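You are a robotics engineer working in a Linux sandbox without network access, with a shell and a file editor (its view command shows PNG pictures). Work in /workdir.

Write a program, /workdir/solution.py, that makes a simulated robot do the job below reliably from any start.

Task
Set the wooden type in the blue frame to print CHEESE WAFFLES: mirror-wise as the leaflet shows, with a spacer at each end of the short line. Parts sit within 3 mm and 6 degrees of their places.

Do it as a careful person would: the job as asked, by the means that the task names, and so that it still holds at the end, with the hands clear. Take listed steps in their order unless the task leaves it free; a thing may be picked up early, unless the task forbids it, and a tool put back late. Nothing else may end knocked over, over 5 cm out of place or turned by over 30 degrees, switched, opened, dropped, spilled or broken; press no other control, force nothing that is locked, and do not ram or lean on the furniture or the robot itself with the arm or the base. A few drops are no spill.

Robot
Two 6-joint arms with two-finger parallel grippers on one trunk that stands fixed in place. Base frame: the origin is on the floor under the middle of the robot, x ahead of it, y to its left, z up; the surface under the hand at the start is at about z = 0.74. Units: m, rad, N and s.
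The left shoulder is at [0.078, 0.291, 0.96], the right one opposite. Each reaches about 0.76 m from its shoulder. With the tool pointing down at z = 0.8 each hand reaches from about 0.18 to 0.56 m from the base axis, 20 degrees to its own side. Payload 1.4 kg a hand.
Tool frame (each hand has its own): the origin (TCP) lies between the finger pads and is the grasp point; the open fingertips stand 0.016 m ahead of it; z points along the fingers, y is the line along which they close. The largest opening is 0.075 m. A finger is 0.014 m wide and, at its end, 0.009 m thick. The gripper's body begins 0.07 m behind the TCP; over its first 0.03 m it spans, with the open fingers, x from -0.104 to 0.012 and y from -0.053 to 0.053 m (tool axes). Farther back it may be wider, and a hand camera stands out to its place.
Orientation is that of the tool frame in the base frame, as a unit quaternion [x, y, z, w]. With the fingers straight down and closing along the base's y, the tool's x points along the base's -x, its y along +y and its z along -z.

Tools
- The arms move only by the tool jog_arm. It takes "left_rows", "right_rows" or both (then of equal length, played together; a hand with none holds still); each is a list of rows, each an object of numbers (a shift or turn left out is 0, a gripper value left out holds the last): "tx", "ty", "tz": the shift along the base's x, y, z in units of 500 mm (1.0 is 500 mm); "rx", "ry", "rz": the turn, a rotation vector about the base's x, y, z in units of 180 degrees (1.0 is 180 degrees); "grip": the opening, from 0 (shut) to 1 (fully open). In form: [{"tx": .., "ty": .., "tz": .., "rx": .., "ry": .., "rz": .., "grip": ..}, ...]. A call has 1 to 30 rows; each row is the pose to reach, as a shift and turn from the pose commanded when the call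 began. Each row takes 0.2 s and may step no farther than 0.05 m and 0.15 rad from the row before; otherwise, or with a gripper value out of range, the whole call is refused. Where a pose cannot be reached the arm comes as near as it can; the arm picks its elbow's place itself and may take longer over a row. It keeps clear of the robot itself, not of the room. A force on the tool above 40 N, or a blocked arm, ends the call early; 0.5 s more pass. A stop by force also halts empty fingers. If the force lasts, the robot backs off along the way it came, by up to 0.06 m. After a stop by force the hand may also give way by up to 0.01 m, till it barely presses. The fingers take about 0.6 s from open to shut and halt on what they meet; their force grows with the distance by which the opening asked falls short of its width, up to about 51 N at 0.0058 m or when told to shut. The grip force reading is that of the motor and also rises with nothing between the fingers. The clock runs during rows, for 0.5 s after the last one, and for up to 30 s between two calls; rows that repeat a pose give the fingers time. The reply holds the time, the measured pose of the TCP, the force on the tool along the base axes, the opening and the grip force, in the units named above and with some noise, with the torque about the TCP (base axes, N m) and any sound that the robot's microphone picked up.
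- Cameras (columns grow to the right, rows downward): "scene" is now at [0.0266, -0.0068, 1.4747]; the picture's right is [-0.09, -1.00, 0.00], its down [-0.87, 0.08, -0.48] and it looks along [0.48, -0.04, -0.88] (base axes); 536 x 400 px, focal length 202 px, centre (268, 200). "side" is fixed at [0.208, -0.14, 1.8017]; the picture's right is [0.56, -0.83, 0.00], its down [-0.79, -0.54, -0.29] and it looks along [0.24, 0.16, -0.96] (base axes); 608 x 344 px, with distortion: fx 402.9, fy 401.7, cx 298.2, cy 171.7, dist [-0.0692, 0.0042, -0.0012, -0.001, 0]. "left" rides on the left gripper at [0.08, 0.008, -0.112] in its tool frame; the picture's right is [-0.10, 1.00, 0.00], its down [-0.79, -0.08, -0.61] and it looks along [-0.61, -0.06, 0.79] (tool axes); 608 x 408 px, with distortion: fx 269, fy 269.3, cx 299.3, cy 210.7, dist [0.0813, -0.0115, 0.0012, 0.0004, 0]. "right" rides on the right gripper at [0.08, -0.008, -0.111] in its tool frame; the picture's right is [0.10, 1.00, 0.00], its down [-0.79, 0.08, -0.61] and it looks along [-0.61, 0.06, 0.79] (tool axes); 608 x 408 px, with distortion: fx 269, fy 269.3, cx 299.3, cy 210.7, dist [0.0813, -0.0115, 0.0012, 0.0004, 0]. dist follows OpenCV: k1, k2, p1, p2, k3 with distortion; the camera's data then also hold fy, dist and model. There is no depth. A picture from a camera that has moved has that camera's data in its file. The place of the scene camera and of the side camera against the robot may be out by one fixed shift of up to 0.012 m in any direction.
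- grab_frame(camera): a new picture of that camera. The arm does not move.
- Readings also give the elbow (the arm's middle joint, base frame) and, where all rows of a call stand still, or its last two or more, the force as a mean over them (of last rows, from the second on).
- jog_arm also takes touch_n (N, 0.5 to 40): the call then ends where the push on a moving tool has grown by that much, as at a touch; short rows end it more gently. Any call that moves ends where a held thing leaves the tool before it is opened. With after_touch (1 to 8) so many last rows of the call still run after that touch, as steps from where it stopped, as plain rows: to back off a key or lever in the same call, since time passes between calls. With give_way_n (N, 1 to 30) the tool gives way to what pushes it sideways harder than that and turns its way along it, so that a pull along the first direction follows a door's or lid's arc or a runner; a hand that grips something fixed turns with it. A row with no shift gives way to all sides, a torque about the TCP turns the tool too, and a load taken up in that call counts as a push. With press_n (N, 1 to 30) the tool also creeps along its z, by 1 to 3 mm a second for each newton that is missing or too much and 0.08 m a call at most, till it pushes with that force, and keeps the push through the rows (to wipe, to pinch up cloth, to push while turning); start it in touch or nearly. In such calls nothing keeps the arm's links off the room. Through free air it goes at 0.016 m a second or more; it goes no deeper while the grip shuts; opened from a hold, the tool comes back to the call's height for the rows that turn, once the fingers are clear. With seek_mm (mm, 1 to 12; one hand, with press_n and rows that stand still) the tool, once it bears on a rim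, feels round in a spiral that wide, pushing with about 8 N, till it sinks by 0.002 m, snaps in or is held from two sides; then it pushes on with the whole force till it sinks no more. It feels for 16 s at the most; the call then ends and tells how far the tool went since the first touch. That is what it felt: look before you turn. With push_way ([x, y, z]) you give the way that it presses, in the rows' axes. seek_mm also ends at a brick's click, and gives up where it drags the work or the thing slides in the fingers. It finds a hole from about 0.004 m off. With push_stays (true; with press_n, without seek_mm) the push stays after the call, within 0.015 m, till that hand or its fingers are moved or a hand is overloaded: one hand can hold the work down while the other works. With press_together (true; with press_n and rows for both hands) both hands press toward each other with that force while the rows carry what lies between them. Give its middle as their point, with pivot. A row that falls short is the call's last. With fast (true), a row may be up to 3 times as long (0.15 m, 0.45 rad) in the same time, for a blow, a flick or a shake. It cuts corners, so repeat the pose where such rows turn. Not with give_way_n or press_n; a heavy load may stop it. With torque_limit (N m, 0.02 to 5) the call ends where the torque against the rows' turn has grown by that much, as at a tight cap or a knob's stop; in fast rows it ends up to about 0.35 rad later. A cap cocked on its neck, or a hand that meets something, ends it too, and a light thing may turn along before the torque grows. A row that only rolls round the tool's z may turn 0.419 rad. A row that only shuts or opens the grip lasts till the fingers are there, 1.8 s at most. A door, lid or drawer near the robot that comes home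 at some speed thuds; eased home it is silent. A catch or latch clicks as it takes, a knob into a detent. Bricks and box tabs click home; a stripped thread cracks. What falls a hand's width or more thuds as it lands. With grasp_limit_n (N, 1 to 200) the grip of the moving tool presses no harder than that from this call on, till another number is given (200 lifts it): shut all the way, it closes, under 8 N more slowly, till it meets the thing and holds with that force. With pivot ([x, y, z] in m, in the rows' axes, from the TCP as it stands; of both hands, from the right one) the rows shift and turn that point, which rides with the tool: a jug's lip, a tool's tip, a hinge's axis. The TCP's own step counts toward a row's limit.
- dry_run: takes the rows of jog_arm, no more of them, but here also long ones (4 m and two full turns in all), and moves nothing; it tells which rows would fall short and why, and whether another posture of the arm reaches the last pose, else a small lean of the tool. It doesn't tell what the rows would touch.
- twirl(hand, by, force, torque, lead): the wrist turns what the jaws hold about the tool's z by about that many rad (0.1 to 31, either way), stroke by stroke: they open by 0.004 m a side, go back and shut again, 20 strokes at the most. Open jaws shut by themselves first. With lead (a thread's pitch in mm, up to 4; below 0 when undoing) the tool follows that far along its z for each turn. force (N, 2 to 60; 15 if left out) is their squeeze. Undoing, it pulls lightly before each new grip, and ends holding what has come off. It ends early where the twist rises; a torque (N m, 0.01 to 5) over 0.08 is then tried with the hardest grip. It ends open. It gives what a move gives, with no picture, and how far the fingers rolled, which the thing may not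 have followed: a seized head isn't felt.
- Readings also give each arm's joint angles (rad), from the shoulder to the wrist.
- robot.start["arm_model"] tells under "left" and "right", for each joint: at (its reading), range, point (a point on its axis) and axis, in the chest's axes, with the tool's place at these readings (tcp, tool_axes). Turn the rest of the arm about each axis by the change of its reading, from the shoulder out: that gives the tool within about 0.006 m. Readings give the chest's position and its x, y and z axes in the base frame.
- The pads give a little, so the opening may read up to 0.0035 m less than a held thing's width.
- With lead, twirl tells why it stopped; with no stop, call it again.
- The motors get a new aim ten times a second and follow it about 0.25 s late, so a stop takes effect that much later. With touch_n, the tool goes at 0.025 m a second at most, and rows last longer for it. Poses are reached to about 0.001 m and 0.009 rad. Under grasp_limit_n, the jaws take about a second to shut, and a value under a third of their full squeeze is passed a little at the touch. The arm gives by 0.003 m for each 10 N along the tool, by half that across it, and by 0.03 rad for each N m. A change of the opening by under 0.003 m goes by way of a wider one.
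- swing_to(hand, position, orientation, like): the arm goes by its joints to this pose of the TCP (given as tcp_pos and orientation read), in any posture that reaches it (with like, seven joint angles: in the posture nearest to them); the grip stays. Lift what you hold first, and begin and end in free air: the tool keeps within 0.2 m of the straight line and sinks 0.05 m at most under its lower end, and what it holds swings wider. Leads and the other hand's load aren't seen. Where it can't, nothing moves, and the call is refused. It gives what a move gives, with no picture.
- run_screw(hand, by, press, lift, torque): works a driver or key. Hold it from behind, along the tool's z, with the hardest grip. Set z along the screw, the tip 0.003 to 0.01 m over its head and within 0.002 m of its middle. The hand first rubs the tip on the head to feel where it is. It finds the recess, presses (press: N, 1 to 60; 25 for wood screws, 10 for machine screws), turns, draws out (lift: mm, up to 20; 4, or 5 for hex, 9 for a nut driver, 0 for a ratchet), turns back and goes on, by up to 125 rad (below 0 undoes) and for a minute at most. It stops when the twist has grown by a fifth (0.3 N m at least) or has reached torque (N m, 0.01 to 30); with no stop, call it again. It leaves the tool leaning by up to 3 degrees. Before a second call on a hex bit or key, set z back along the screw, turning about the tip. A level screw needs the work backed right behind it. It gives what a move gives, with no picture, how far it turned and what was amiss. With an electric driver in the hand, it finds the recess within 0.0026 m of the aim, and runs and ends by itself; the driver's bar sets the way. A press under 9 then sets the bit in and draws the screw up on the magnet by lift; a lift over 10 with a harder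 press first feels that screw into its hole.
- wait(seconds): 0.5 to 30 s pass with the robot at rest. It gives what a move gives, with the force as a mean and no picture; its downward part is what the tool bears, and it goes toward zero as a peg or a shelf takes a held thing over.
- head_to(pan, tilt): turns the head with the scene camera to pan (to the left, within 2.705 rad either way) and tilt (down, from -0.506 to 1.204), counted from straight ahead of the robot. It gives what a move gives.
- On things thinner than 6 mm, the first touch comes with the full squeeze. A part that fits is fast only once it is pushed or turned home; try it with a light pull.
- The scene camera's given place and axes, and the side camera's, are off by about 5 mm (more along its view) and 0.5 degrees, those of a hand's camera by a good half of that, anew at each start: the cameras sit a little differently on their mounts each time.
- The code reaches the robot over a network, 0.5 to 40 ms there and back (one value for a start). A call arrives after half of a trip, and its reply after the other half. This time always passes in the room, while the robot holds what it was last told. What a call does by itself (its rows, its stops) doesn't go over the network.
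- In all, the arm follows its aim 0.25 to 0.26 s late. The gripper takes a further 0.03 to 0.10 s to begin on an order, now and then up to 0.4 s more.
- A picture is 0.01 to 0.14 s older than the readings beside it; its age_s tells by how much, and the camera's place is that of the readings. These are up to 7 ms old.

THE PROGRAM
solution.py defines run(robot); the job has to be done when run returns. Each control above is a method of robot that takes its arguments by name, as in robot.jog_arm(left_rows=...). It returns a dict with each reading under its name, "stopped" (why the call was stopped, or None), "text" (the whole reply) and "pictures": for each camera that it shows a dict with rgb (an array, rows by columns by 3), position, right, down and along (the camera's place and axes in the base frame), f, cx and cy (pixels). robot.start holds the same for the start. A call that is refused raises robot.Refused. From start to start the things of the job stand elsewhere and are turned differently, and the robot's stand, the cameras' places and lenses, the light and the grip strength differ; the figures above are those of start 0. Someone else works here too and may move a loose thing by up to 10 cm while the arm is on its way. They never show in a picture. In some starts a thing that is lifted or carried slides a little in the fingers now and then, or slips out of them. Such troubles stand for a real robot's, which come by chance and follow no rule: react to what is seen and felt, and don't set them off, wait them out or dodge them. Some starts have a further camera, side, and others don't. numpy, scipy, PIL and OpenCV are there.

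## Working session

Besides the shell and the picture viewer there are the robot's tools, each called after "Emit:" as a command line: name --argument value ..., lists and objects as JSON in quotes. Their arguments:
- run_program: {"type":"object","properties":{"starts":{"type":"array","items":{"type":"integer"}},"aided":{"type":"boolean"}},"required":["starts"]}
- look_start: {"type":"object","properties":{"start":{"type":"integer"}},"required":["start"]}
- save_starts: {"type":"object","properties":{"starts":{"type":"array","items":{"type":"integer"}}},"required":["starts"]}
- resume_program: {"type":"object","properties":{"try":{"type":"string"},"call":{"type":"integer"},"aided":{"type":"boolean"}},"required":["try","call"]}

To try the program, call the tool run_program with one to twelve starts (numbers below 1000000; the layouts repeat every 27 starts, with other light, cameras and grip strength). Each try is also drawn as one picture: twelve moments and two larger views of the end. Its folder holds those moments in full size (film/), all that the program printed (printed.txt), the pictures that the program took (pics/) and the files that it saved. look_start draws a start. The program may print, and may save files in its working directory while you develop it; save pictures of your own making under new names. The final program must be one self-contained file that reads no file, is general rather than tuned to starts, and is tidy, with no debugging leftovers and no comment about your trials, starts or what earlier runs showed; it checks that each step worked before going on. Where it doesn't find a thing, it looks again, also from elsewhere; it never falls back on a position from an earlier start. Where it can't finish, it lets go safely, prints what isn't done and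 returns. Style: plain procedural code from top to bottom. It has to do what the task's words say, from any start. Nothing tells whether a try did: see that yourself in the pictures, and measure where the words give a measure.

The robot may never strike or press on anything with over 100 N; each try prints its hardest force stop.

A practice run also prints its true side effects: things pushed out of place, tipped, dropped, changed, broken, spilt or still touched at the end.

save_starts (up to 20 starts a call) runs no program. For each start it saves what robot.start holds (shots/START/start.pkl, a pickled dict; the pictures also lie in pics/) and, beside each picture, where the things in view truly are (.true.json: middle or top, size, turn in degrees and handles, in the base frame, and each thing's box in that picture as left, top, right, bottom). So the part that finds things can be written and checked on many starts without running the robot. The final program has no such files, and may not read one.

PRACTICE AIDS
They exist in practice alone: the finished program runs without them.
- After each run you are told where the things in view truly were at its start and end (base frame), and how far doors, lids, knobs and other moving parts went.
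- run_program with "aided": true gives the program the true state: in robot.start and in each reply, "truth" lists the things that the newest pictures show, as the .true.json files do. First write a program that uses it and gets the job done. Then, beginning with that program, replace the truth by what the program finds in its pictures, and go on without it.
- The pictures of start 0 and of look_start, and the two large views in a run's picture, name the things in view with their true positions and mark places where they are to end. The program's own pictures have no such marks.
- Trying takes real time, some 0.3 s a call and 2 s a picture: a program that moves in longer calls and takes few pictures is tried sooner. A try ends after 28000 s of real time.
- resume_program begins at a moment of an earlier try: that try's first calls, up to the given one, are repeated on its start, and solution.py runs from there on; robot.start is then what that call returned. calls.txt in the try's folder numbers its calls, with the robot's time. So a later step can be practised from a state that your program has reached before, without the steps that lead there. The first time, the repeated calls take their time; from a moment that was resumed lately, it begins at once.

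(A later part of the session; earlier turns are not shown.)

```bash
cd /workdir; cat src/10_head.py src/20_arm.py src/30_room.py
```

```text
"""Sets wooden type in the blue frame so that it prints CHEESE WAFFLES.

Poses are 4x4 matrices in the base frame. A part's axes: x across its width, y to
the head of its letter, z up, with the origin in the middle of its underside. The
frame's axes: x along the slots, y to the head of the page, origin on its top face.
"""
import itertools

import cv2
import numpy as np
from scipy.optimize import least_squares
from scipy.spatial.transform import Rotation

# The lines in the leaflet's order. Each is set from right to left; '_' is a spacer.
LINES = (("_CHEESE_", 0.027), ("WAFFLES", -0.027))

TABLE, TRAY, RIM = 0.740, 0.745, 0.762
FRAME_HALF, SLOT_HALF, SLOT_DEPTH = (0.0942, 0.058), (0.0783, 0.0145), 0.010
BLOCK, SPACER, RELIEF = (0.022, 0.028, 0.022), (0.011, 0.028, 0.020), 0.0014
LEAFLET_HALF = 0.21

UPPER, FORE, BEND, WRIST, HAND, OFFSET = 0.264, 0.252, 0.2415, 0.074, 0.166, 0.044
LOW = np.array([-2.5, -1.53, 0.45, -1.53, -1.53, -2.059])
HIGH = np.array([2.5, 2.05, 3.05, 1.53, 1.53, 2.059])
PARKED = np.array([0.0, -1.0, 2.0, 1.45, 0.0, 0.0])
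BACKLASH = np.array([3.0, 1.5, 0.4, 1.2, 2.3, 1.3]) * 1e-3
FRICTION = np.array([[-7, -28, -17, -15, -16, -16], [7, 25, 14, 10, 15, 16]]) * 1e-3
SAG = np.array([0, 8, -16, 28, 0, 0]) * 1e-3
FULL_GAP, TIP = 0.075, 0.016


# ---------------------------------------------------------------- geometry

def shift(x, y, z):
    pose = np.eye(4)
    pose[:3, 3] = x, y, z
    return pose


def turn(axis, angle):
    pose = np.eye(4)
    i, j = (axis + 1) % 3, (axis + 2) % 3
    pose[i, i] = pose[j, j] = np.cos(angle)
    pose[j, i], pose[i, j] = np.sin(angle), -np.sin(angle)
    return pose


def twist(six):
    pose = shift(*six[:3])
    pose[:3, :3] = cv2.Rodrigues(np.array(six[3:], float))[0]
    return pose


def untwist(pose):
    return np.r_[pose[:3, 3], Rotation.from_matrix(pose[:3, :3]).as_rotvec()]


def inv(pose):
    return np.linalg.inv(pose)


def apply(pose, points):
    return np.asarray(points, float) @ pose[:3, :3].T + pose[:3, 3]


def step(to, start):
    """Shift and rotation vector, in base axes, that lead from one pose to another."""
    spin = Rotation.from_matrix(to[:3, :3] @ start[:3, :3].T).as_rotvec()
    return np.r_[to[:3, 3] - start[:3, 3], spin]


def blend(start, to, share):
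    change = step(to, start) * share
    pose = twist(np.r_[0, 0, 0, change[3:]]) @ start
    pose[:3, 3] = start[:3, 3] + change[:3]
    return pose


def heading(pose):
    return np.arctan2(pose[1, 0], pose[0, 0])


def level(x, y, z, yaw):
    return shift(x, y, z) @ turn(2, yaw)


def apart(a, b):
    return np.linalg.norm(a[:2, 3] - b[:2, 3])


def within(pose, points, half):
    return (np.abs(apply(inv(pose), points)[..., :2]) < half).all(-1)


def pointing_down(yaw, pitch=0.0, roll=0.0):
    return turn(2, yaw) @ np.diag([-1.0, 1, -1, 1]) @ turn(1, pitch) @ turn(0, roll)


# ---------------------------------------------------------------- the arms

def forward(side, q):
    return (shift(0.06, 0.3 * side, 0.96) @ turn(2, q[0]) @ shift(0.02, 0, 0) @ turn(1, q[1])
            @ shift(0, 0, UPPER) @ turn(1, q[2] - BEND) @ shift(0, 0, FORE) @ turn(1, q[3] + BEND)
            @ shift(0, 0, WRIST) @ turn(0, q[4]) @ shift(0, 0, HAND) @ turn(2, q[5])
            @ shift(OFFSET, 0, 0))


def inverse(side, poses):
    x, z = poses[..., :3, 0], poses[..., :3, 2]
    wrist = poses[..., :3, 3] - OFFSET * x - HAND * z - (0.06, 0.3 * side, 0.96)
    swing = np.arctan2(wrist[..., 1], wrist[..., 0])
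    c, s = np.cos(swing), np.sin(swing)
    lean = np.arcsin(np.clip(s * z[..., 0] - c * z[..., 1], -1, 1))
    dip = np.arctan2(c * z[..., 0] + s * z[..., 1], z[..., 2]) % (2 * np.pi)
    out = np.hypot(wrist[..., 0], wrist[..., 1]) - 0.02 - WRIST * np.sin(dip)
    up = wrist[..., 2] - WRIST * np.cos(dip)
    elbow = np.arccos(np.clip((out**2 + up**2 - UPPER**2 - FORE**2) / (2 * UPPER * FORE), -1, 1))
    shoulder = np.arctan2(out, up) - np.arctan2(FORE * np.sin(elbow), UPPER + FORE * np.cos(elbow))
    along, across = c * x[..., 0] + s * x[..., 1], c * x[..., 1] - s * x[..., 0]
    roll = np.arctan2(
        np.sin(lean) * (along * np.sin(dip) + x[..., 2] * np.cos(dip)) + across * np.cos(lean),
        along * np.cos(dip) - x[..., 2] * np.sin(dip))
    return np.stack([swing, shoulder, elbow + BEND, dip - shoulder - elbow - BEND, lean, roll], -1)


def motor_angles(reply, name, side):
    a = reply[name + "_joint angles"]
    return np.array([-side * a[0], a[1], a[3], a[4], -side * (a[5] - np.pi / 2), -side * a[6]])


def make_arm(robot, name, side):
    mount = (shift(0.0801, 0.0079 * side, -0.1113) @ turn(1, -0.6565) @ turn(0, 0.06 * side)
             @ turn(2, np.pi / 2 + 0.082 * side))
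    return dict(name=name, side=side, mount=mount, offset=np.zeros(6), sag=SAG.copy(),
                lead=FRICTION.copy(), play=np.zeros(6), command=None, gap=FULL_GAP,
                motors=motor_angles(robot.start, name, side), parked=False)


def bias(arm, q):
    """How far the links stand from their motors' readings: fixed offsets, and sag under weight."""
    upper = q[..., 1]
    fore = upper + q[..., 2] - BEND
    dip = upper + q[..., 2] + q[..., 3]
    load = [0 * dip, np.sin(upper), np.sin(fore), np.sin(dip), np.sin(q[..., 4]) * np.cos(dip), 0 * dip]
    return arm["offset"] + arm["sag"] * np.stack(load, -1)


def links(arm):
    return arm["motors"] + arm["play"] + bias(arm, arm["motors"])


def tool_pose(arm):
    return forward(arm["side"], links(arm))


def joint_room(arm, q):
    motors = q - bias(arm, q)
    return np.minimum(np.minimum(motors - LOW, HIGH - motors).min(-1), q[..., 2] - LOW[2] + 0.05)


def take_readings(arm, reply):
    motors = motor_angles(reply, arm["name"], arm["side"])
    arm["play"] = np.clip(arm["play"] - (motors - arm["motors"]), -BACKLASH, BACKLASH)
    arm["motors"], arm["gap"] = motors, reply[arm["name"] + "_finger_gap"]


def jog(robot, arm, changes, gap=None, **options):
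    """Plays rows, given as shifts and turns from the commanded pose; False if they were cut short."""
    scaled = np.array(changes) / (0.5, 0.5, 0.5, np.pi, np.pi, np.pi)
    rows = [dict(zip(("tx", "ty", "tz", "rx", "ry", "rz"), row)) for row in scaled.tolist()]
    if gap is not None:
        rows = [dict(row, grip=min(1.0, gap / FULL_GAP)) for row in rows]
    reply = robot.jog_arm(**{arm["name"] + "_rows": rows}, **options)
    take_readings(arm, reply)
    return not reply["stopped"]


def swing(robot, arm, motors):
    """A move to an absolute pose, after which the commanded pose is known."""
    pose = forward(arm["side"], np.clip(motors, LOW + 0.02, HIGH - 0.02))
    quaternion = Rotation.from_matrix(pose[:3, :3]).as_quat()
    reply = robot.swing_to(hand=arm["name"], position=pose[:3, 3].tolist(), orientation=quaternion.tolist())
    take_readings(arm, reply)
    arm["command"] = pose


def regain(robot, arm):
    """After a move that was cut short: rise into free air and take the arm in hand again."""
    rise = np.clip(RIM + 0.075 - tool_pose(arm)[2, 3], 0, 0.07)
    jog(robot, arm, [(0, 0, rise * k / 4, 0, 0, 0) for k in (1, 2, 3, 4, 4)])
    swing(robot, arm, arm["motors"])
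    jog(robot, arm, [np.zeros(6)])


def follow(robot, arm, path, gap=None, touching=False):
    """Runs through link angles, one set a row. Each motor is led ahead by its joint's friction
    and backlash; the lead is learnt from where the free moves come to rest."""
    side, start = arm["side"], links(arm)
    path = np.array(path)
    still = np.abs(path - start).max(0) < 0.0012
    way, poses = np.sign(path[-1] - start), []
    for before, q in zip(np.r_[[start], path], path):
        way = np.where(np.abs(q - before) > 3e-4, np.sign(q - before), way)
        moving = q - bias(arm, q) + way * BACKLASH + np.where(way > 0, arm["lead"][1], arm["lead"][0])
        aim = np.clip(np.where(still, arm["motors"] + arm["lead"].mean(0), moving), LOW + 0.004, HIGH - 0.004)
        poses.append(forward(side, aim))
    poses.append(poses[-1])
    arm["parked"], done = False, True
    for first in range(0, len(poses), 30):
        batch = poses[first:first + 30]
        strides = np.array([step(b, a) for a, b in zip([arm["command"]] + batch, batch)])
        fast = (np.linalg.norm(strides.reshape(-1, 2, 3), axis=2) > (0.048, 0.145)).any()
        done = jog(robot, arm, [step(pose, arm["command"]) for pose in batch], gap, fast=bool(fast))
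        arm["command"] = batch[-1]
        if not done:
            break
    if not done or np.abs(links(arm) - path[-1]).max() > 0.09:
        regain(robot, arm)
        return False
    if not touching:
        for j in np.flatnonzero((path[-1] - path[max(0, len(path) - 6)]) * way > 0.008):
            lead = arm["lead"][int(way[j] > 0)]
            lead[j] += 0.4 * np.clip(aim[j] - arm["motors"][j] - lead[j], -0.02, 0.02)
    return True


def eased(rows):
    return (1 - np.cos(np.pi * np.arange(1, rows + 1) / rows)) / 2


def straight(arm, start, to, pace=0.015):
    """Link angles along a straight line of the tool."""
    change = step(to, start)
    rows = int(max(np.linalg.norm(change[:3]) / pace, np.linalg.norm(change[3:]) / (4.5 * pace))) + 2
    return list(inverse(arm["side"], np.array([blend(start, to, share) for share in eased(rows)])))


def go_straight(robot, arm, to, gap=None, touching=False, pace=0.015):
    return follow(robot, arm, straight(arm, tool_pose(arm), to, pace), gap, touching)


def set_gap(robot, arm, gap, **options):
    if not jog(robot, arm, [np.zeros(6)], gap, **options):
        regain(robot, arm)
        return False
    return True


# ---------------------------------------------------------------- keeping clear

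# Balls (x, y, z, radius) in the tool frame that enclose the camera, the gripper's body and the wrist.
HAND_BALLS = np.array(
    [(0.085, y, -0.122, 0.028) for y in (-0.012, 0.012)] + [(0.04, 0, -0.13, 0.03)]
    + [(x, y, -0.087, 0.02) for x in (-0.087, -0.046, -0.005) for y in (-0.045, 0, 0.045)]
    + [(-0.044, 0, z, 0.042) for z in (-0.13, -0.18, -0.24)] + [(-0.03, 0, -0.045, 0.025)])


def clearance(job, arm, poses):
    """The least distance of the hand, at each of these poses, from what stands in the room."""
    at = HAND_BALLS[:, :3] @ np.swapaxes(poses[..., :3, :3], -1, -2) + poses[..., None, :3, 3]
    x, y, z = np.moveaxis(at, -1, 0)
    behind, along, _ = np.moveaxis(apply(inv(job["leaflet"]), at), -1, 0)
    leaflet = np.maximum.reduce([0.34 * (z - TABLE) - 0.94 * behind, np.abs(along) - LEAFLET_HALF - 0.02,
                                 z - TABLE - 0.32])
    plate = np.maximum.reduce([x - 0.165, np.abs(y) - 0.42, np.abs(z - 0.9) - 0.03])
    other_hand = np.maximum.reduce([x - 0.24, y * arm["side"] + 0.22, 1.03 - z])
    roller = np.maximum(job["left"] - y, z - TABLE - 0.08)
    gaps = [z - TRAY - 0.005, y - job["wall"], leaflet, plate, other_hand, roller, job["left"] + 0.12 - y]
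    low = z.min() < RIM + 0.06
    for pose, reach in standing(job) if low else ():
        gaps.append(np.maximum(np.hypot(x - pose[0, 3], y - pose[1, 3]) - reach, z - RIM - 0.013))
    return (np.minimum.reduce(gaps) - HAND_BALLS[:, 3]).min(-1)


def standing(job):
    """What stands on the table, as upright cylinders."""
    halves = [(job["frame"] @ shift(x, 0, 0), 0.075) for x in (-0.045, 0.045)]
    return halves + [(part["pose"], 0.02) for part in job["parts"]]


def allowed(job, arm, poses, margin=0.006, room=0.05):
    q = inverse(arm["side"], poses)
    return (joint_room(arm, q) > room) & (clearance(job, arm, poses) > margin)


def sweep(arm, start, to):
    """A joint-space path that is raised wherever the tool would dip under its two ends."""
    side = arm["side"]
    first, last = forward(side, start), forward(side, to)
    rows = int(max(np.linalg.norm(step(last, first)[:3]) / 0.04, np.abs(to - start).max() / 0.16)) + 3
    path = []
    for share in eased(rows):
        q = start + (to - start) * share
        dip = min(first[2, 3], last[2, 3]) - forward(side, q)[2, 3]
        raised = inverse(side, shift(0, 0, max(dip, 0)) @ forward(side, q))
        path.append(raised if joint_room(arm, raised) > 0.02 else q)
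    return path


def travel(robot, job, arm, to, gap=None):
    """Takes a hand through free air to these link angles; the other arm is parked first."""
    for other in job["arms"]:
        if other is not arm and not other["parked"]:
            park(robot, job, other)
    start, routes = links(arm), []
    middle = (start + to) / 2
    drawn_in = [np.r_[q[0], -0.05, 1.6, 1.35, 0, q[5]] for q in (start, middle, to)]
    for stops in ([], drawn_in[1:2], drawn_in[::2]):
        ends = [start] + stops + [to]
        path = [q for a, b in zip(ends, ends[1:]) for q in sweep(arm, a, b)]
        poses = np.array([forward(arm["side"], q) for q in [start] + path])
        gaps = clearance(job, arm, poses)
        worst = min(gaps.min() - min(gaps[0], gaps[-1], 0.015),
                    poses[:, 2, 3].min() - min(poses[0, 2, 3], poses[-1, 2, 3]))
        routes.append((min(worst + 0.005, 0), -len(routes), path))
    return follow(robot, arm, max(routes)[2], gap)


def go(robot, job, arm, pose, gap=None):
    return travel(robot, job, arm, inverse(arm["side"], pose), gap)


def park(robot, job, arm):
    arm["parked"] = True
    others = dict(job, arms=[arm])
    for _ in range(3):
        if travel(robot, others, arm, PARKED + bias(arm, PARKED)):
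            break
    arm["parked"] = True
```

```bash
cd /workdir; cat src/40_pic.py src/50_frame.py
```

```text
# ---------------------------------------------------------------- pictures

# A finger's outline in the tool frame (mm), with y counted from its pad.
FINGER = np.array([(-70, 0, -70), (-29.3, 0, -15), (-6.5, 0, 16.2), (5.4, 0, 16.2), (5.4, 2.7, 16.2),
                   (7, 6.5, -12.9), (8, 12.5, -30), (10, 24, -56), (10, 24, -78), (10, 0, -78)]) * 1e-3


def blur(image, sigma):
    return cv2.GaussianBlur(image, (0, 0), sigma)


def sample(image, where, border=cv2.BORDER_CONSTANT):
    where = where.astype(np.float32)
    return cv2.remap(image, where[..., 0], where[..., 1], cv2.INTER_LINEAR, borderMode=border)


def pixels(pic, points):
    """Where points, given in the camera's axes, show in its picture."""
    depth = np.maximum(points[..., 2], 1e-3)
    x, y = np.clip(points[..., 0] / depth, -1.7, 1.7), np.clip(points[..., 1] / depth, -1.7, 1.7)
    k1, k2, p1, p2, k3 = pic["dist"]
    r = x * x + y * y
    bend = 1 + r * (k1 + r * (k2 + r * k3))
    flat = np.stack([x * bend + 2 * p1 * x * y + p2 * (r + 2 * x * x),
                     y * bend + p1 * (r + 2 * y * y) + 2 * p2 * x * y], -1)
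    return flat * pic["focal"] + pic["centre"]


def project(pic, points):
    return pixels(pic, apply(inv(pic["pose"]), points))


def plane(xs, ys, z):
    """A grid of points on a level plane: x grows with the columns, y with the rows."""
    x, y = np.meshgrid(xs, ys)
    return np.stack([x, y, np.full_like(x, z)], -1)


def make_picture(raw, pose):
    pic = dict(pose=pose, focal=(raw["f"], raw.get("fy", raw["f"])), centre=(raw["cx"], raw["cy"]),
               dist=raw.get("dist", (0, 0, 0, 0, 0)), rgb=np.asarray(raw["rgb"])[..., :3].astype(np.float32))
    pic["free"] = np.ones(pic["rgb"].shape[:2], np.float32)
    return pic


def balance(pic, xs, ys):
    """Scales the colours so that the table, seen at these places, is a middle grey."""
    where = project(pic, plane(xs, ys, TABLE))
    colours = sample(pic["rgb"], where)[sample(pic["free"], where) > 0.99]
    colours = colours[(colours.min(1) > 40) & (colours.max(1) < 245)]
    tint, grey, brightness = np.log(colours / colours[:, 1:2]), np.zeros(3), 128
    for spread in (0.25, 0.12, 0.06):
        near = np.abs(tint - grey).max(1, initial=0) < spread
        if near.sum() > 20:
            grey, brightness = np.median(tint[near], 0), np.median(colours[near, 1])
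    pic["rgb"] = (pic["rgb"] / np.exp(grey) * 128 / brightness).astype(np.float32)


def warmth(rgb):
    """Above zero for wood, near zero for grey, below zero for blue."""
    return (rgb[..., 0] - rgb[..., 2]) / (rgb[..., 0] + rgb[..., 2] + 20)


def hand_picture(arm, raw, gap):
    pic = make_picture(raw, tool_pose(arm) @ arm["mount"])
    for side in (-1, 1):
        finger = (FINGER + (0, gap / 2, 0)) * (1, side, 1)
        cv2.fillPoly(pic["free"], [pixels(pic, apply(inv(arm["mount"]), finger)).astype(np.int32)], 0)
    cv2.rectangle(pic["free"], (85, 296), (525, pic["free"].shape[0]), 0, -1)
    pic["free"] = cv2.erode(pic["free"], np.ones((7, 7), np.uint8))
    return pic


def look(robot, job, arm):
    pic = hand_picture(arm, robot.grab_frame(camera=arm["name"])["pictures"][arm["name"]], arm["gap"])
    x, y = job["frame"][:2, 3]
    balance(pic, x + np.arange(-0.12, 0.24, 0.005), y + np.arange(-0.48, 0.48, 0.005))
    keep("look", arm=arm, job=job, pic=pic)
    return pic


def edge_points(corners, spacing, trim):
    """Rows of (point, direction) along a chain of corners."""
    rows = []
    for a, b in zip(corners, corners[1:]):
        length = np.linalg.norm(b - a)
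        count = int(np.clip(length / spacing, 3, 50))
        for s in np.linspace(min(trim, length / 4), length - min(trim, length / 4), count):
            rows.append(np.r_[a + (b - a) * s / length, (b - a) / length])
    return np.array(rows)


def fit_edges(pic, field, pose, edges, spread, reaches):
    """Moves a body, posed in the camera's axes, till its edges lie where the field falls steeply."""
    x, spread = np.zeros(6), np.array(spread)
    for reach in reaches:
        points = apply(pose @ twist(x), edges[:, :3])
        at = pixels(pic, points)
        along = pixels(pic, apply(pose @ twist(x), edges[:, :3] + 1e-3 * edges[:, 3:])) - at
        along /= np.linalg.norm(along, axis=1, keepdims=True) + 1e-9
        out = along[:, ::-1] * (1, -1)
        span = np.arange(-reach - 2, reach + 2.01, 0.5)
        lines = at[:, None] + span[:, None] * out[:, None]
        profile = sum(sample(field, lines + k * along[:, None], cv2.BORDER_REPLICATE) for k in (-1, 0, 1)) / 3
        fall, span = profile[:, :-4] - profile[:, 4:], span[2:-2]
        peak = np.clip((fall * np.exp(-0.5 * (span / reach)**2)).argmax(1), 2, len(span) - 3)
        a, b, c = (fall[np.arange(len(peak)), peak + k] for k in (-2, 0, 2))
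        offset = span[peak] + np.clip(0.5 * (a - c) / np.minimum(a - 2 * b + c, -1e-6), -1, 1)
        found = at + offset[:, None] * out
        free = sample(pic["free"], np.stack([at + 3 * out, at - 3 * out, found], 1)).min(1)
        in_view = (points[:, 2] > 0.03) & (free > 0.99)
        use = in_view & (b > 6) & (b >= a) & (b >= c)
        if use.sum() < 30:
            return None
        for _ in range(4):
            misses = [((pixels(pic, apply(pose @ twist(x + nudge), edges[use, :3])) - found[use]) * out[use]).sum(1)
                      for nudge in np.eye(7, 6, -1) * 1e-5]
            miss, slopes = misses[0], (np.array(misses[1:]) - misses[0]) / 1e-5
            weighted = slopes / (1 + (6 * miss / reach)**2) / (reach / 3)**2
            information = weighted @ slopes.T + np.diag(spread**-2.0)
            x = x - np.linalg.solve(information, weighted @ miss + x / spread**2)
    return dict(pose=pose @ twist(x), share=(np.abs(miss) < 1).sum() / in_view.sum(), count=use.sum())


# ---------------------------------------------------------------- the frame, the room and the calibration

def rectangle(half, y, way):
    corners = [(-1, -1), (1, -1), (1, 1), (-1, 1), (-1, -1)][::way]
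    return np.array([(sx * half[0], y + sy * half[1], 0) for sx, sy in corners])


OUTER_EDGES = edge_points(rectangle(FRAME_HALF, 0, -1), 0.002, 0.006)
SLOT_EDGES = np.vstack([edge_points(rectangle(SLOT_HALF, y, 1), 0.002, 0.003) for _, y in LINES])


def match_frame(pic, guess, reach, spread):
    """The level pose near a guess at which the frame's shape covers the most blue."""
    cell, half = 0.003, 0.12
    blue = (np.clip((-warmth(pic["rgb"]) - 0.05) / 0.1, 0, 1) * pic["free"]).astype(np.float32)
    span, own = np.arange(-reach - half, reach + half, cell), np.arange(-half, half + 1e-6, cell)
    view = sample(blue, project(pic, plane(guess[0, 3] + span, guess[1, 3] + span, RIM)))
    best = (-np.inf, guess)
    for yaw in heading(guess) + np.arange(-spread, spread + 1e-6, 0.04):
        x, y, _ = np.moveaxis(np.abs(apply(turn(2, -yaw), plane(own, own, 0))), -1, 0)
        slots = (x < SLOT_HALF[0]) & (np.abs(y - LINES[0][1]) < SLOT_HALF[1])
        top = (x < FRAME_HALF[0]) & (y < FRAME_HALF[1]) & ~slots
        template = 2.0 * top - ((x < FRAME_HALF[0] + 0.012) & (y < FRAME_HALF[1] + 0.012))
        scores = cv2.matchTemplate(view, template.astype(np.float32), cv2.TM_CCORR) / top.sum()
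        row, column = np.unravel_index(scores.argmax(), scores.shape)
        if scores.max() > best[0]:
            best = scores.max(), level(guess[0, 3] + span[column] + half, guess[1, 3] + span[row] + half, RIM, yaw)
    return best


def fit_frame(pic, guess, spread, reaches):
    """Fits the edges of the frame's top, but for those beyond which its equally blue sides show."""
    eye = (inv(guess) @ pic["pose"])[:3, 3]
    sharp = np.cross(OUTER_EDGES[:, 3:], eye - OUTER_EDGES[:, :3])[:, 2] < 0.005
    blue = np.maximum(pic["rgb"][..., 2] - pic["rgb"][..., 0], -10)
    fit = fit_edges(pic, blue, inv(pic["pose"]) @ guess, np.r_[OUTER_EDGES[sharp], SLOT_EDGES], spread, reaches)
    return fit if fit and fit["share"] > 0.65 and fit["count"] > 100 else None


def match_leaflet(pic, frame):
    """The line along which bare table gives way to white paper: the foot of the leaflet."""
    xs, ys, best = np.arange(0.05, 0.42, 0.003), np.arange(-0.5, 0.5, 0.005), (-np.inf, None)
    for yaw in np.arange(-0.35, 0.351, 0.015):
        axes = level(frame[0, 3], frame[1, 3], TABLE, yaw)
        view = sample(pic["rgb"], project(pic, apply(axes, plane(xs, ys, 0))))
        bright = view.mean(2) + 1
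        bare = cv2.erode(np.float32((np.abs(bright - 112) < 45) & (np.abs(warmth(view)) < 0.12)), np.ones((1, 5)))
        rise = np.clip((bright[:, 6:] / bright[:, 2:-4] - 1.03) / 0.15, 0, 1) * bare[:, :-6]
        scores = cv2.blur(rise, (1, int(2 * LEAFLET_HALF / 0.005)), borderType=cv2.BORDER_CONSTANT)
        scores = blur(scores, 1)
        row, column = np.unravel_index(scores.argmax(), scores.shape)
        if scores.max() > best[0]:
            best = scores.max(), axes @ shift(xs[column + 4], ys[row], 0)
    return best


def see_room(robot, job, pan):
    """Finds the frame, the leaflet, the trays and the table's end with the head's camera."""
    robot.head_to(pan=pan, tilt=0.95)
    raw = robot.grab_frame(camera="scene")["pictures"]["scene"]
    pose = shift(*raw["position"])
    pose[:3, :3] = Rotation.from_matrix(np.array([raw["right"], raw["down"], raw["along"]]).T).as_matrix()
    pic = make_picture(raw, pose)
    balance(pic, np.arange(0.35, 0.7, 0.005), np.arange(-0.45, 0.45, 0.005))
    score, frame = match_frame(pic, level(0.42, 0, RIM, -np.pi / 2), 0.3, np.pi / 2)
    if score < 0.35:
        return False
    xs, ys = frame[0, 3] + np.arange(-0.2, 0.5, 0.005), frame[1, 3] + np.arange(-0.75, 0.55, 0.005)
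    view = sample(pic["rgb"], project(pic, plane(xs, ys, TABLE)))

    score, job["leaflet"] = match_leaflet(pic, frame)
    note("leaflet", score)
    if score < 0.25:
        return False
    logs = np.log(blur(view, 1) + 10)
    steps = np.linalg.norm(np.median(logs[2:, 50:] - logs[:-2, 50:], axis=1), axis=1)
    job["wall"] = ys[1:-1][steps[ys[1:-1] < frame[1, 3] - 0.44].argmax()]
    job["left"] = frame[1, 3] + 0.5
    smooth = cv2.medianBlur(np.clip(view, 0, 255).astype(np.uint8), 13).astype(np.float32)
    job["ground"], job["trays"] = plane(xs, ys, TABLE), warmth(smooth) > 0.08
    job["frame"] = frame
    return True


def viewpoint(arm, point, height, yaw, pitch, roll=0.0):
    """The tool pose whose camera, at this height over a point, sees it clear of the fingers."""
    camera = pointing_down(yaw, pitch, roll) @ arm["mount"]
    ray = camera[:3, :3] @ (0, -0.36, 1)
    camera[:3, 3] = point + ray * height / ray[2]
    return camera @ inv(arm["mount"])


def bearing(arm, point):
    return np.arctan2(point[1] - 0.3 * arm["side"], point[0] - 0.06)


def vantages(robot, job, arm, aims, points, margin):
    """Free tool poses over the aims, and for each of them which of the points its camera sees well."""
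    stances = list(itertools.product((0.3, 0.24), (-1.75, -1.3, -0.6, 0, 0.6, 1.3, 1.75), (0.3, 0.05, -0.2), (-0.35, 0, 0.35)))
    poses = np.array([viewpoint(arm, aim, height, bearing(arm, aim) + yaw, pitch, roll)
                      for aim in aims for height, yaw, pitch, roll in stances])
    poses = poses[allowed(job, arm, poses, margin, 0.08) & (poses[:, 2, 3] > RIM + 0.04 + margin)]
    if not len(poses):
        return poses, np.zeros((0, len(points)), bool)
    pic = hand_picture(arm, robot.start["pictures"][arm["name"]], FULL_GAP)
    free = cv2.erode(pic["free"], np.ones((25, 25), np.uint8), borderValue=0)
    cameras = poses @ arm["mount"]
    rays = points - cameras[:, None, :3, 3]
    length = np.linalg.norm(rays, axis=-1)
    clear = sample(free, pixels(pic, rays @ cameras[:, :3, :3])) > 0.99
    return poses, clear & (length < 0.4) & (-rays[..., 2] > 0.68 * length)


def frame_views(robot, job, arm):
    """Pictures of the frame from postures that differ from one another in every joint."""
    aims = job["frame"][:3, 3] + plane((-0.12, -0.06, 0), arm["side"] * np.array((0, 0.06, 0.12)), 0).reshape(-1, 3)
    poses, seen = vantages(robot, job, arm, aims, apply(job["frame"], SLOT_EDGES[::8, :3]), 0.035)
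    share = seen.mean(1)
    postures = inverse(arm["side"], poses[share >= min(0.9, share.max(initial=0) - 0.15)])
    chosen, views, pics = list(postures[:1]), [], []
    while len(chosen) < min(8, len(postures)):
        unlike = np.linalg.norm((postures[:, None] - chosen) * (2, 2, 1.5, 1.5, 1.5, 0.7), axis=2).min(1)
        chosen.append(postures[unlike.argmax()])
    for posture in sorted(chosen, key=lambda q: q[5]):
        if travel(robot, job, arm, posture, FULL_GAP):
            pics.append(look(robot, job, arm))
            guess = match_frame(pics[-1], job["frame"], 0.12, 0.3)[1]
            fit = fit_frame(pics[-1], guess, [0.03] * 3 + [0.1] * 3, (14, 9, 6, 4, 3, 3))
            if fit:
                views.append(dict(arm=arm, motors=arm["motors"], play=arm["play"], frame=fit["pose"]))
    return views, pics


def fit_fingers(arm, pics):
    """Corrects the camera's place on the hand from where the open fingers show."""
    finger = edge_points(FINGER[1:7], 0.0025, 0.002) + (0, FULL_GAP / 2, 0, 0, 0, 0)
    edges = np.r_[finger, finger * (1, -1, 1, -1, 1, -1)]
    dark = -np.mean([np.minimum(pic["rgb"].mean(2), 110) for pic in pics], 0)
    whole = dict(pics[0], free=np.ones_like(dark))
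    fit = fit_edges(whole, dark, inv(arm["mount"]), edges, [0.004] * 3 + [0.001] * 3, (12, 12, 8, 5, 3, 3))
    if fit and fit["share"] > 0.6:
        arm["mount"] = inv(fit["pose"])


def fit_arms(job, views):
    """Finds each arm's joint offsets and sag, and the frame's pose, from the views of the frame."""
    def corrected(arm, x):
        x = x[:15] if arm["side"] > 0 else x[15:30]
        tips = shift(0, 0, TIP)
        return dict(arm, offset=x[:6], sag=SAG + x[6:12],
                    mount=tips @ twist(np.r_[0, 0, 0, x[12:]]) @ inv(tips) @ arm["mount"])

    def misses(x):
        frame = job["frame"] @ twist(np.r_[x[30:33], 0, 0, x[33]])
        rows = []
        for view in views:
            arm = dict(corrected(view["arm"], x), motors=view["motors"], play=view["play"])
            rows.append(untwist(inv(frame) @ tool_pose(arm) @ arm["mount"] @ view["frame"]))
        return np.array(rows) / (0.001, 0.001, 0.001, 0.004, 0.004, 0.003)

    spread = np.r_[np.tile([0.04] * 6 + [0.008] * 6 + [0.005] * 3, 2), 0.03, 0.03, 0.001, 0.1]
    x = least_squares(lambda x: np.r_[misses(x).ravel(), x / spread], np.zeros(34), x_scale=spread,
                      loss="soft_l1", f_scale=2).x
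    worst = np.abs(misses(x)).max(1)
    job["frame"] = job["frame"] @ twist(np.r_[x[30:32], 0, 0, 0, x[33]])
    for arm in job["arms"]:
        arm.update(corrected(arm, x))
    return worst


def calibrate(robot, job):
    views = []
    for arm in job["arms"]:
        own, pics = frame_views(robot, job, arm)
        if len(own) < 4:
            return False
        fit_fingers(arm, pics)
        views += own
    first = job["frame"]
    worst = fit_arms(job, views)
    error = np.r_[job["frame"][:2, 3] - first[:2, 3], 0]
    if np.linalg.norm(error) < 0.03:
        job.update(leaflet=shift(*error) @ job["leaflet"], ground=job["ground"] + error, wall=job["wall"] + error[1])
    note("calibrated", len(views), worst.round(1), job["frame"][:3, 3], [(a["offset"] * 1e3).round(1) for a in job["arms"]])
    return True
```

```bash
cd /workdir; cat src/60_parts.py src/70_survey.py
```

```text
# ---------------------------------------------------------------- the type

def arc(x, y, wide, tall, first, last, pieces):
    return [(x + wide * np.cos(a), y + tall * np.sin(a)) for a in np.radians(np.linspace(first, last, pieces + 1))]


# The middle lines of the letters' strokes (mm), as they print. O, P and U are spare type.
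GLYPHS = {
    "A": [[(-7.1, -9.2), (-0.8, 9.2)], [(0.8, 9.2), (7.1, -9.2)], [(-4, -4.6), (4, -4.6)]],
    "C": [arc(0.7, 0, 6.7, 9.4, 45, 315, 12)],
    "E": [[(5.5, 9.4), (-5.5, 9.4), (-5.5, -9.4), (5.5, -9.4)], [(-5.5, 0), (3.1, 0)]],
    "F": [[(5.5, 9.4), (-5.5, 9.4), (-5.5, -9.4)], [(-5.5, 0), (3.1, 0)]],
    "H": [[(-5.8, 9.4), (-5.8, -9.4)], [(5.8, 9.4), (5.8, -9.4)], [(-5.8, 0), (5.8, 0)]],
    "L": [[(-5.5, 9.4), (-5.5, -9.4), (5.5, -9.4)]],
    "O": [arc(0, 0, 6.7, 9.4, 0, 360, 16)],
    "P": [[(-5.5, -9.4), (-5.5, 9.4)] + arc(0.6, 4.2, 5.2, 5.2, 90, -90, 7) + [(-5.5, -1)]],
    "S": [arc(0, 4.8, 5.3, 4.6, 35, 255, 7) + arc(0, -4.8, 5.3, 4.6, 75, -145, 7)],
    "U": [[(-6, 9.4)] + arc(0, -3, 6, 6.4, 180, 360, 7) + [(6, 9.4)]],
    "W": [[(-7.8, 9.2), (-4.3, -9.2)], [(-3.9, -9.2), (0, 7), (3.9, -9.2)], [(4.3, -9.2), (7.8, 9.2)]],
}
EITHER_WAY = "HS_"
FACES = [(1, 3, 7, 5), (0, 2, 6, 4), (2, 3, 7, 6), (0, 1, 5, 4), (4, 5, 7, 6), (0, 1, 3, 2)]
NORMALS = np.array([(1, 0, 0), (-1, 0, 0), (0, 1, 0), (0, -1, 0), (0, 0, 1), (0, 0, -1)])
FINE = 4


def make_shape(size, lines):
    """A part's corners, and its mirrored letter as a set of prisms."""
    corners = np.array([(x, y, z) for z in (0, 1) for y in (-0.5, 0.5) for x in (-0.5, 0.5)]) * size
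    prisms, stretch = [], 1.17
    for line in lines:
        points = np.array(line) * (-1e-3, 1e-3 / stretch)
            along = (b - a) / np.linalg.norm(b - a) * 0.00165
            across, cap = along[::-1] * (-1, 1), along * (1 if np.linalg.norm(b - a) > 0.005 else 0.3)
            quad = np.array([a - cap + across, b + cap + across, b + cap - across, a - cap - across]) * (1, stretch)
            prisms.append([(x, y, z) for z in (size[2], size[2] + RELIEF) for x, y in quad])
    return dict(size=size, height=size[2] + RELIEF * len(lines[:1]), corners=corners,
                letter=np.array(prisms).reshape(-1, 8, 3))


SHAPES = {"_": make_shape(SPACER, []), **{kind: make_shape(BLOCK, lines) for kind, lines in GLYPHS.items()}}


def blot(polygons, yaw):
    """Polygons, turned by yaw, drawn on a 37 x 37 grid of millimetres."""
    image = np.zeros((37 * FINE, 37 * FINE), np.float32)
    for polygon in polygons:
        at = (apply(turn(2, yaw), polygon)[:, :2] * 1000 + 18.5) * FINE - 0.5
        cv2.fillConvexPoly(image, np.round(at * 16).astype(np.int32), 1, shift=4)
    return cv2.resize(image, (37, 37), interpolation=cv2.INTER_AREA)


YAWS = np.radians(np.arange(0, 360, 6))


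def box_masks(x, y, wide, tall):
    """A rectangle (mm) at every yaw, as weights that take the mean over it."""
    corners = [((x + sx * wide / 2) / 1000, (y + sy * tall / 2) / 1000, 0) for sx, sy in ((1, 1), (-1, 1), (-1, -1), (1, -1))]
    masks = np.array([blot([corners], yaw).ravel() for yaw in YAWS])
    return masks / masks.sum(1, keepdims=True)


FACE = box_masks(0, 0, 19.5, 25)
INK = np.array([[blur(blot(SHAPES[kind]["letter"][:, 4:], yaw), 0.7).ravel() for yaw in YAWS] for kind in GLYPHS])
INK_MEAN = (INK * FACE).sum(-1, keepdims=True)
INK_FILTERS = (INK_MEAN - INK) * FACE / np.sqrt(((INK - INK_MEAN)**2 * FACE).sum(-1, keepdims=True))
SPACER_TOP = box_masks(0, 0, 7.5, 24)[:30]
SPACER_STEPS = np.array(
    [box_masks(3.3 * s, 0, 2, 22) - box_masks(7.7 * s, 0, 2, 22) for s in (1, -1)]
    + [box_masks(0, 11.6 * s, 7, 2) - box_masks(0, 16.4 * s, 7, 2) for s in (1, -1)]
    + [box_masks(7.7 * s, 0, 2, 22) - box_masks(12 * s, 0, 2, 22) for s in (1, -1)])[:, :30]


def woody(rgb):
    return (warmth(rgb) > 0.1) & (rgb[..., 1] > 0.68 * rgb[..., 0]) & (rgb[..., 0] > 75)


def patches_at(image, likely):
    """The 37 x 37 patches around every other likely pixel, in batches."""
    chequer = np.indices(likely.shape).sum(0) % 2 == 0
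    rows, columns = np.nonzero((likely & chequer)[18:-18, 18:-18])
    windows = np.lib.stride_tricks.sliding_window_view(np.ascontiguousarray(image), (37, 37))
    for first in range(0, len(rows), 2000):
        r, c = rows[first:first + 2000], columns[first:first + 2000]
        yield r + 18, c + 18, windows[r, c].reshape(len(r), -1)


def letter_hits(view, usable):
    hits = []
    for rows, columns, patches in patches_at(view[..., 0], usable & (cv2.blur(np.float32(woody(view)), (19, 19)) > 0.22)):
        deviation = np.sqrt(np.maximum(patches**2 @ FACE.T - (patches @ FACE.T)**2, 0) + 60)
        scores = (patches @ INK_FILTERS.reshape(-1, 37 * 37).T).reshape(len(rows), -1, len(YAWS)) / deviation[:, None]
        for i in np.flatnonzero(scores.max((1, 2)) > 0.81):
            kind, yaw = np.unravel_index(scores[i].argmax(), scores[i].shape)
            colours = view[rows[i] - 18:rows[i] + 19, columns[i] - 18:columns[i] + 19].reshape(-1, 3)
            ink, wood = (np.average(colours, 0, FACE[yaw] * part) for part in (INK[kind, yaw] > 0.7, INK[kind, yaw] < 0.1))
            if woody(wood) and warmth(wood) > 0.17 and ink[0] < 0.75 * wood[0]:
                hits.append((scores[i].max(), list(GLYPHS)[kind], columns[i], rows[i], YAWS[yaw]))
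    return hits


def spacer_hits(view, usable):
    """A spacer's top is an even, grey or white rectangle, brighter than what borders it on all four sides."""
    bright, hits = np.log(view[..., 0] + 0.3 * view[..., 2] + 20), []
    ridge = cv2.morphologyEx(blur(bright, 1.5), cv2.MORPH_TOPHAT, np.ones((19, 19), np.uint8))
    plain = (np.abs(warmth(blur(view, 2))) < 0.11) & (view[..., 0] > 95)
    for rows, columns, patches in patches_at(bright, usable & plain & (cv2.erode(ridge, np.ones((5, 5))) > 0.04)):
        steps = (patches @ SPACER_STEPS.reshape(-1, 37 * 37).T).reshape(len(rows), 6, -1)
        steps = np.minimum(steps[:, :4].min(1), 1.5 * (steps[:, :2] - steps[:, 4:]).min(1))
        uneven = np.sqrt(np.maximum(patches**2 @ SPACER_TOP.T - (patches @ SPACER_TOP.T)**2, 0))
        scores = steps / (np.abs(steps) + uneven + 0.015)
        hits += [(scores[i].max(), "_", columns[i], rows[i], YAWS[scores[i].argmax()])
                 for i in np.flatnonzero(scores.max(1) > 0.62)]
    return hits


def read_parts(job, pic, centre, half):
    """The loose, upright parts that a picture shows around a centre."""
    xs, ys = (np.arange(c - h, c + h, 0.001) for c, h in zip(centre, half))
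    points = plane(xs, ys, RIM + 0.002)
    where, eye = project(pic, points), pic["pose"][:3, 3]
    view = sample(pic["rgb"], where)
    usable = (cv2.blur(sample(pic["free"], where), (25, 25)) > 0.96) & on_table(job, points)
    usable &= np.hypot(*np.meshgrid(xs - eye[0], ys - eye[1])) < max(1.25 * (eye[2] - RIM), 0.17)
    usable &= ~within(job["frame"], points, np.add(FRAME_HALF, 0.003))
    against_table = on_table(job, eye + (points - eye) * (eye[2] - TABLE) / (eye[2] - RIM))
    hits, parts = sorted(spacer_hits(view, usable & against_table)) + sorted(letter_hits(view, usable)), []
    for score, kind, column, row, yaw in hits[::-1]:
        top = points[row, column]
        if all(np.linalg.norm(top - part["top"]) > 0.021 for part in parts):
            parts.append(dict(kind=kind, score=score, top=top, yaw=yaw))
    for part in parts:
        floor = floor_under(pic, part["top"])
        ray = part.pop("top") - eye
        top = eye + ray * (floor + SHAPES[part["kind"]]["height"] - eye[2]) / ray[2]
        part["pose"] = level(top[0], top[1], floor, part.pop("yaw"))
    return parts


def floor_under(pic, point):
    """The height of a tray's floor where brown surrounds a point, else that of the table."""
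    ring = point * (1, 1, 0) + [[(x, y, TABLE) for x, y in arc(0, 0, r, r, 0, 360, 40)] for r in (0.022, 0.028)]
    where = project(pic, ring)
    colours = sample(pic["rgb"], where)[sample(pic["free"], where) > 0.99]
    brown = (warmth(colours) > 0.06) & (colours[:, 1] < 0.8 * colours[:, 0])
    grey = (np.abs(warmth(colours)) < 0.06) & (colours[:, 1] > 60)
    return TRAY if brown.sum() > grey.sum() else TABLE


def draw(pic, shape, pose, box):
    """Numbers the part's faces, its letter's flanks and its letter's top, FINE times finer than the picture."""
    left, top, width, height = box
    labels = np.zeros((height * FINE, width * FINE), np.uint8)
    corners, prisms = (np.round(((pixels(pic, apply(pose, shape[key])) - (left, top) + 0.5) * FINE - 0.5) * 16)
                       .astype(np.int32) for key in ("corners", "letter"))
    eye = inv(pose)[:3, 3]
    for index, face in enumerate(FACES):
        if (eye - shape["corners"][face[0]]) @ NORMALS[index] > 0:
            cv2.fillConvexPoly(labels, corners[list(face)], index + 1, shift=4)
    if eye[2] > shape["size"][2]:
        for prism in prisms:
            cv2.fillConvexPoly(labels, cv2.convexHull(prism), 7, shift=4)
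        for prism in prisms:
            cv2.fillConvexPoly(labels, prism[4:], 8, shift=4)
    return labels


def shrink(image, sigma):
    return blur(cv2.resize(image, None, fx=1 / FINE, fy=1 / FINE, interpolation=cv2.INTER_AREA), sigma)


def compare(pic, shape, pose, soft):
    """Colours a drawing of the part from the picture, and tells what the drawing leaves unexplained."""
    at, pad = pixels(pic, apply(pose, shape["corners"])), int(8 + 3 * soft)
    low = np.maximum(np.floor(at.min(0)).astype(int) - pad, 0)
    high = np.minimum(np.ceil(at.max(0)).astype(int) + pad, pic["free"].shape[::-1])
    if (high - low).min() < 2 * pad or (high - low).max() > 260:
        return None
    box, cut = (*low, *(high - low)), np.s_[low[1]:high[1], low[0]:high[0]]
    image, sigma = blur(pic["rgb"][cut], max(soft, 0.1)), np.hypot(soft, 0.6)
    labels = draw(pic, shape, pose, box)
    shown = 1 + np.flatnonzero(np.bincount(labels.ravel())[1:] > 20)
    if not len(shown):
        return None
    cover = np.stack([shrink(np.float32(labels == label), sigma) for label in shown], -1)
    inside = cover.sum(-1)
    if (inside * pic["free"][cut]).sum() < 0.4 * inside.sum():
        return None
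    outside = np.float32(blur(inside, 1 + soft / 2) < 0.03) + np.float32(1e-6)
    ground = blur(image * outside[..., None], 2.5 + soft) / blur(outside, 2.5 + soft)[..., None]
    weight = ((blur(inside, 1) > 0.03) * pic["free"][cut]).ravel()
    flat = cover.reshape(inside.size, -1)
    slopes = [(flat * (ramp[:, None] - ramp @ flat / flat.sum(0)))[:, shown < 7]
              for ramp in np.indices(inside.shape).reshape(2, -1) / 30]
    basis, target = np.hstack([flat] + slopes), (image - ground * (1 - inside)[..., None]).reshape(-1, 3)
    damping = np.diag(np.r_[np.full(len(shown), 0.01), np.full(basis.shape[1] - len(shown), 0.5)])
    colours = np.linalg.solve((basis.T * weight) @ basis + damping, (basis.T * weight) @ target)
    palette = np.zeros((256, 1, 4), np.float32)
    palette[shown, 0] = np.c_[colours[:len(shown)], np.ones(len(shown))]

    def paint(other):
        painted = shrink(cv2.LUT(cv2.merge([draw(pic, shape, other, box)] * 4), palette), sigma)
        return (painted[..., :3] + ground * (1 - painted[..., 3:])).reshape(-1, 3)

    return dict(miss=target - basis @ colours, weight=weight, paint=paint, palette=palette[:9, 0, :3],
                bare=(image - ground).reshape(-1, 3))


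def fit_part(pic, kind, guess, spread, softs=(2, 1.2, 0.6, 0, 0)):
    """Moves a part from a guessed pose till its drawing matches the picture. The spread says how far
    it may be off, along and about its own axes."""
    shape, x, spread = SHAPES[kind], np.zeros(6), np.array(spread)
    top = shift(0, 0, shape["size"][2])
    start = inv(pic["pose"]) @ guess @ top
    nudges = np.diag(np.repeat((0.002, 0.1), 3) * start[2, 3])
    for soft in softs:
        match = compare(pic, shape, start @ twist(x) @ inv(top), soft)
        if match is None:
            return None
        slopes = np.stack([(match["paint"](start @ twist(x + nudge) @ inv(top))
                            - match["paint"](start @ twist(x - nudge) @ inv(top))) / (2 * nudge.sum())
                           for nudge in nudges], -1)
        error, weight = (match["miss"]**2).sum(1), match["weight"]
        noise = 6 * max(np.median(error[weight > 0]), 12)
        weighted = (slopes * (weight / (noise + error) / (1 + soft**2))[:, None, None]).reshape(-1, 6)
        information = weighted.T @ slopes.reshape(-1, 6) + np.diag(spread**-2.0)
        x = x + np.linalg.solve(information, weighted.T @ match["miss"].ravel() - x / spread**2)
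    explained = 1 - (error @ weight) / ((match["bare"]**2).sum(1) @ weight + 1)
    return dict(pose=pic["pose"] @ start @ twist(x) @ inv(top), explained=explained, palette=match["palette"],
                rms=np.sqrt(error @ weight / weight.sum() / 3))



def hide(pic, kind, pose):
    """A copy of the picture with a part masked out."""
    cover = np.zeros(pic["free"].shape, np.uint8)
    corners = project(pic, apply(pose, SHAPES[kind]["corners"] * (1, 1, 1.07)))
    cv2.fillConvexPoly(cover, cv2.convexHull(corners.astype(np.int32)), 1)
    return dict(pic, free=pic["free"] * (1 - cv2.dilate(cover, np.ones((5, 5), np.uint8))))

# ---------------------------------------------------------------- finding the parts

def on_table(job, points):
    """Whether points lie where loose parts can be: on the table, outside the leaflet."""
    behind, along, _ = np.moveaxis(apply(inv(job["leaflet"]), points), -1, 0)
    x, y = points[..., 0] - job["frame"][0, 3], points[..., 1]
    return (((behind < -0.008) | (np.abs(along) > LEAFLET_HALF + 0.3 * behind))
            & (x > -0.19) & (x < 0.36) & (y > job["wall"] + 0.02) & (y < job["left"] + 0.02))


def covering_views(robot, job, arm, cells, times):
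    """A few tool poses from which the camera sees each of the cells so many times, nearly from above."""
    aims = cells[np.linspace(0, len(cells) - 1, min(len(cells), 25)).astype(int)]
    poses, seen = vantages(robot, job, arm, aims, cells, 0.025)
    eyes = (poses @ arm["mount"])[:, :3, 3]
    need, chosen = np.full(len(cells), float(times)), []
    while len(poses) and len(chosen) < 10:
        gains = seen @ need**2
        best = gains.argmax()
        if gains[best] <= 0.015 * len(cells) * times:
            break
        chosen.append(poses[best])
        need = np.maximum(need - seen[best], 0)
        seen[np.linalg.norm(eyes - eyes[best], axis=1) < 0.05] = False
    return sorted(chosen, key=lambda pose: inverse(arm["side"], pose)[5])


def merge(parts, new):
    """Enters a sighting in a list of parts, in place of a poorer sighting of the same thing."""
    same = [part for part in parts if apart(part["pose"], new["pose"]) < (0.032 if part["kind"] == new["kind"] else 0.019)]
    if all(part["score"] + (part["kind"] != "_") < new["score"] + (new["kind"] != "_") for part in same):
        parts[:] = [part for part in parts if not any(part is other for other in same)] + [new]


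def search(robot, job, centre, half, times):
    """Maps the parts within a rectangle anew, with the cameras of both hands."""
    def inside(points):
        return (np.abs(points[..., :2] - centre) < half).all(-1)

    cells = plane(job["frame"][0, 3] + np.arange(-0.14, 0.29, 0.02), np.arange(-0.8, 0.7, 0.02), RIM).reshape(-1, 3)
    cells, found = cells[on_table(job, cells) & inside(cells)], []
    for arm in sorted(job["arms"], key=lambda arm: arm["parked"]):
        own = cells[cells[:, 1] * arm["side"] >= 0]
        for pose in covering_views(robot, job, arm, own, times) if len(own) else ():
            if go(robot, job, arm, pose, FULL_GAP):
                for part in read_parts(job, look(robot, job, arm), centre, np.add(half, 0.04)):
                    merge(found, part)
    for part in job["parts"]:
        if not inside(part["pose"][:3, 3]):
            merge(found, dict(part, score=0.5))
    job["parts"] = found
    note("map", " ".join(f"{p['kind']}{p['score']:.2f}" for p in found if p["score"] != 0.5))
    keep("map", job=job)


def survey(robot, job, times):
    search(robot, job, job["frame"][:2, 3] + (0.08, 0), (0.23, 0.48), times)


def notice(job, pic, centre):
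    """Brings the map up to date around a place, and returns the parts that were seen there."""
    seen = read_parts(job, pic, centre, (0.1, 0.1))
    for part in seen:
        merge(job["parts"], dict(part, score=part["score"] + 0.3))
    return seen
```

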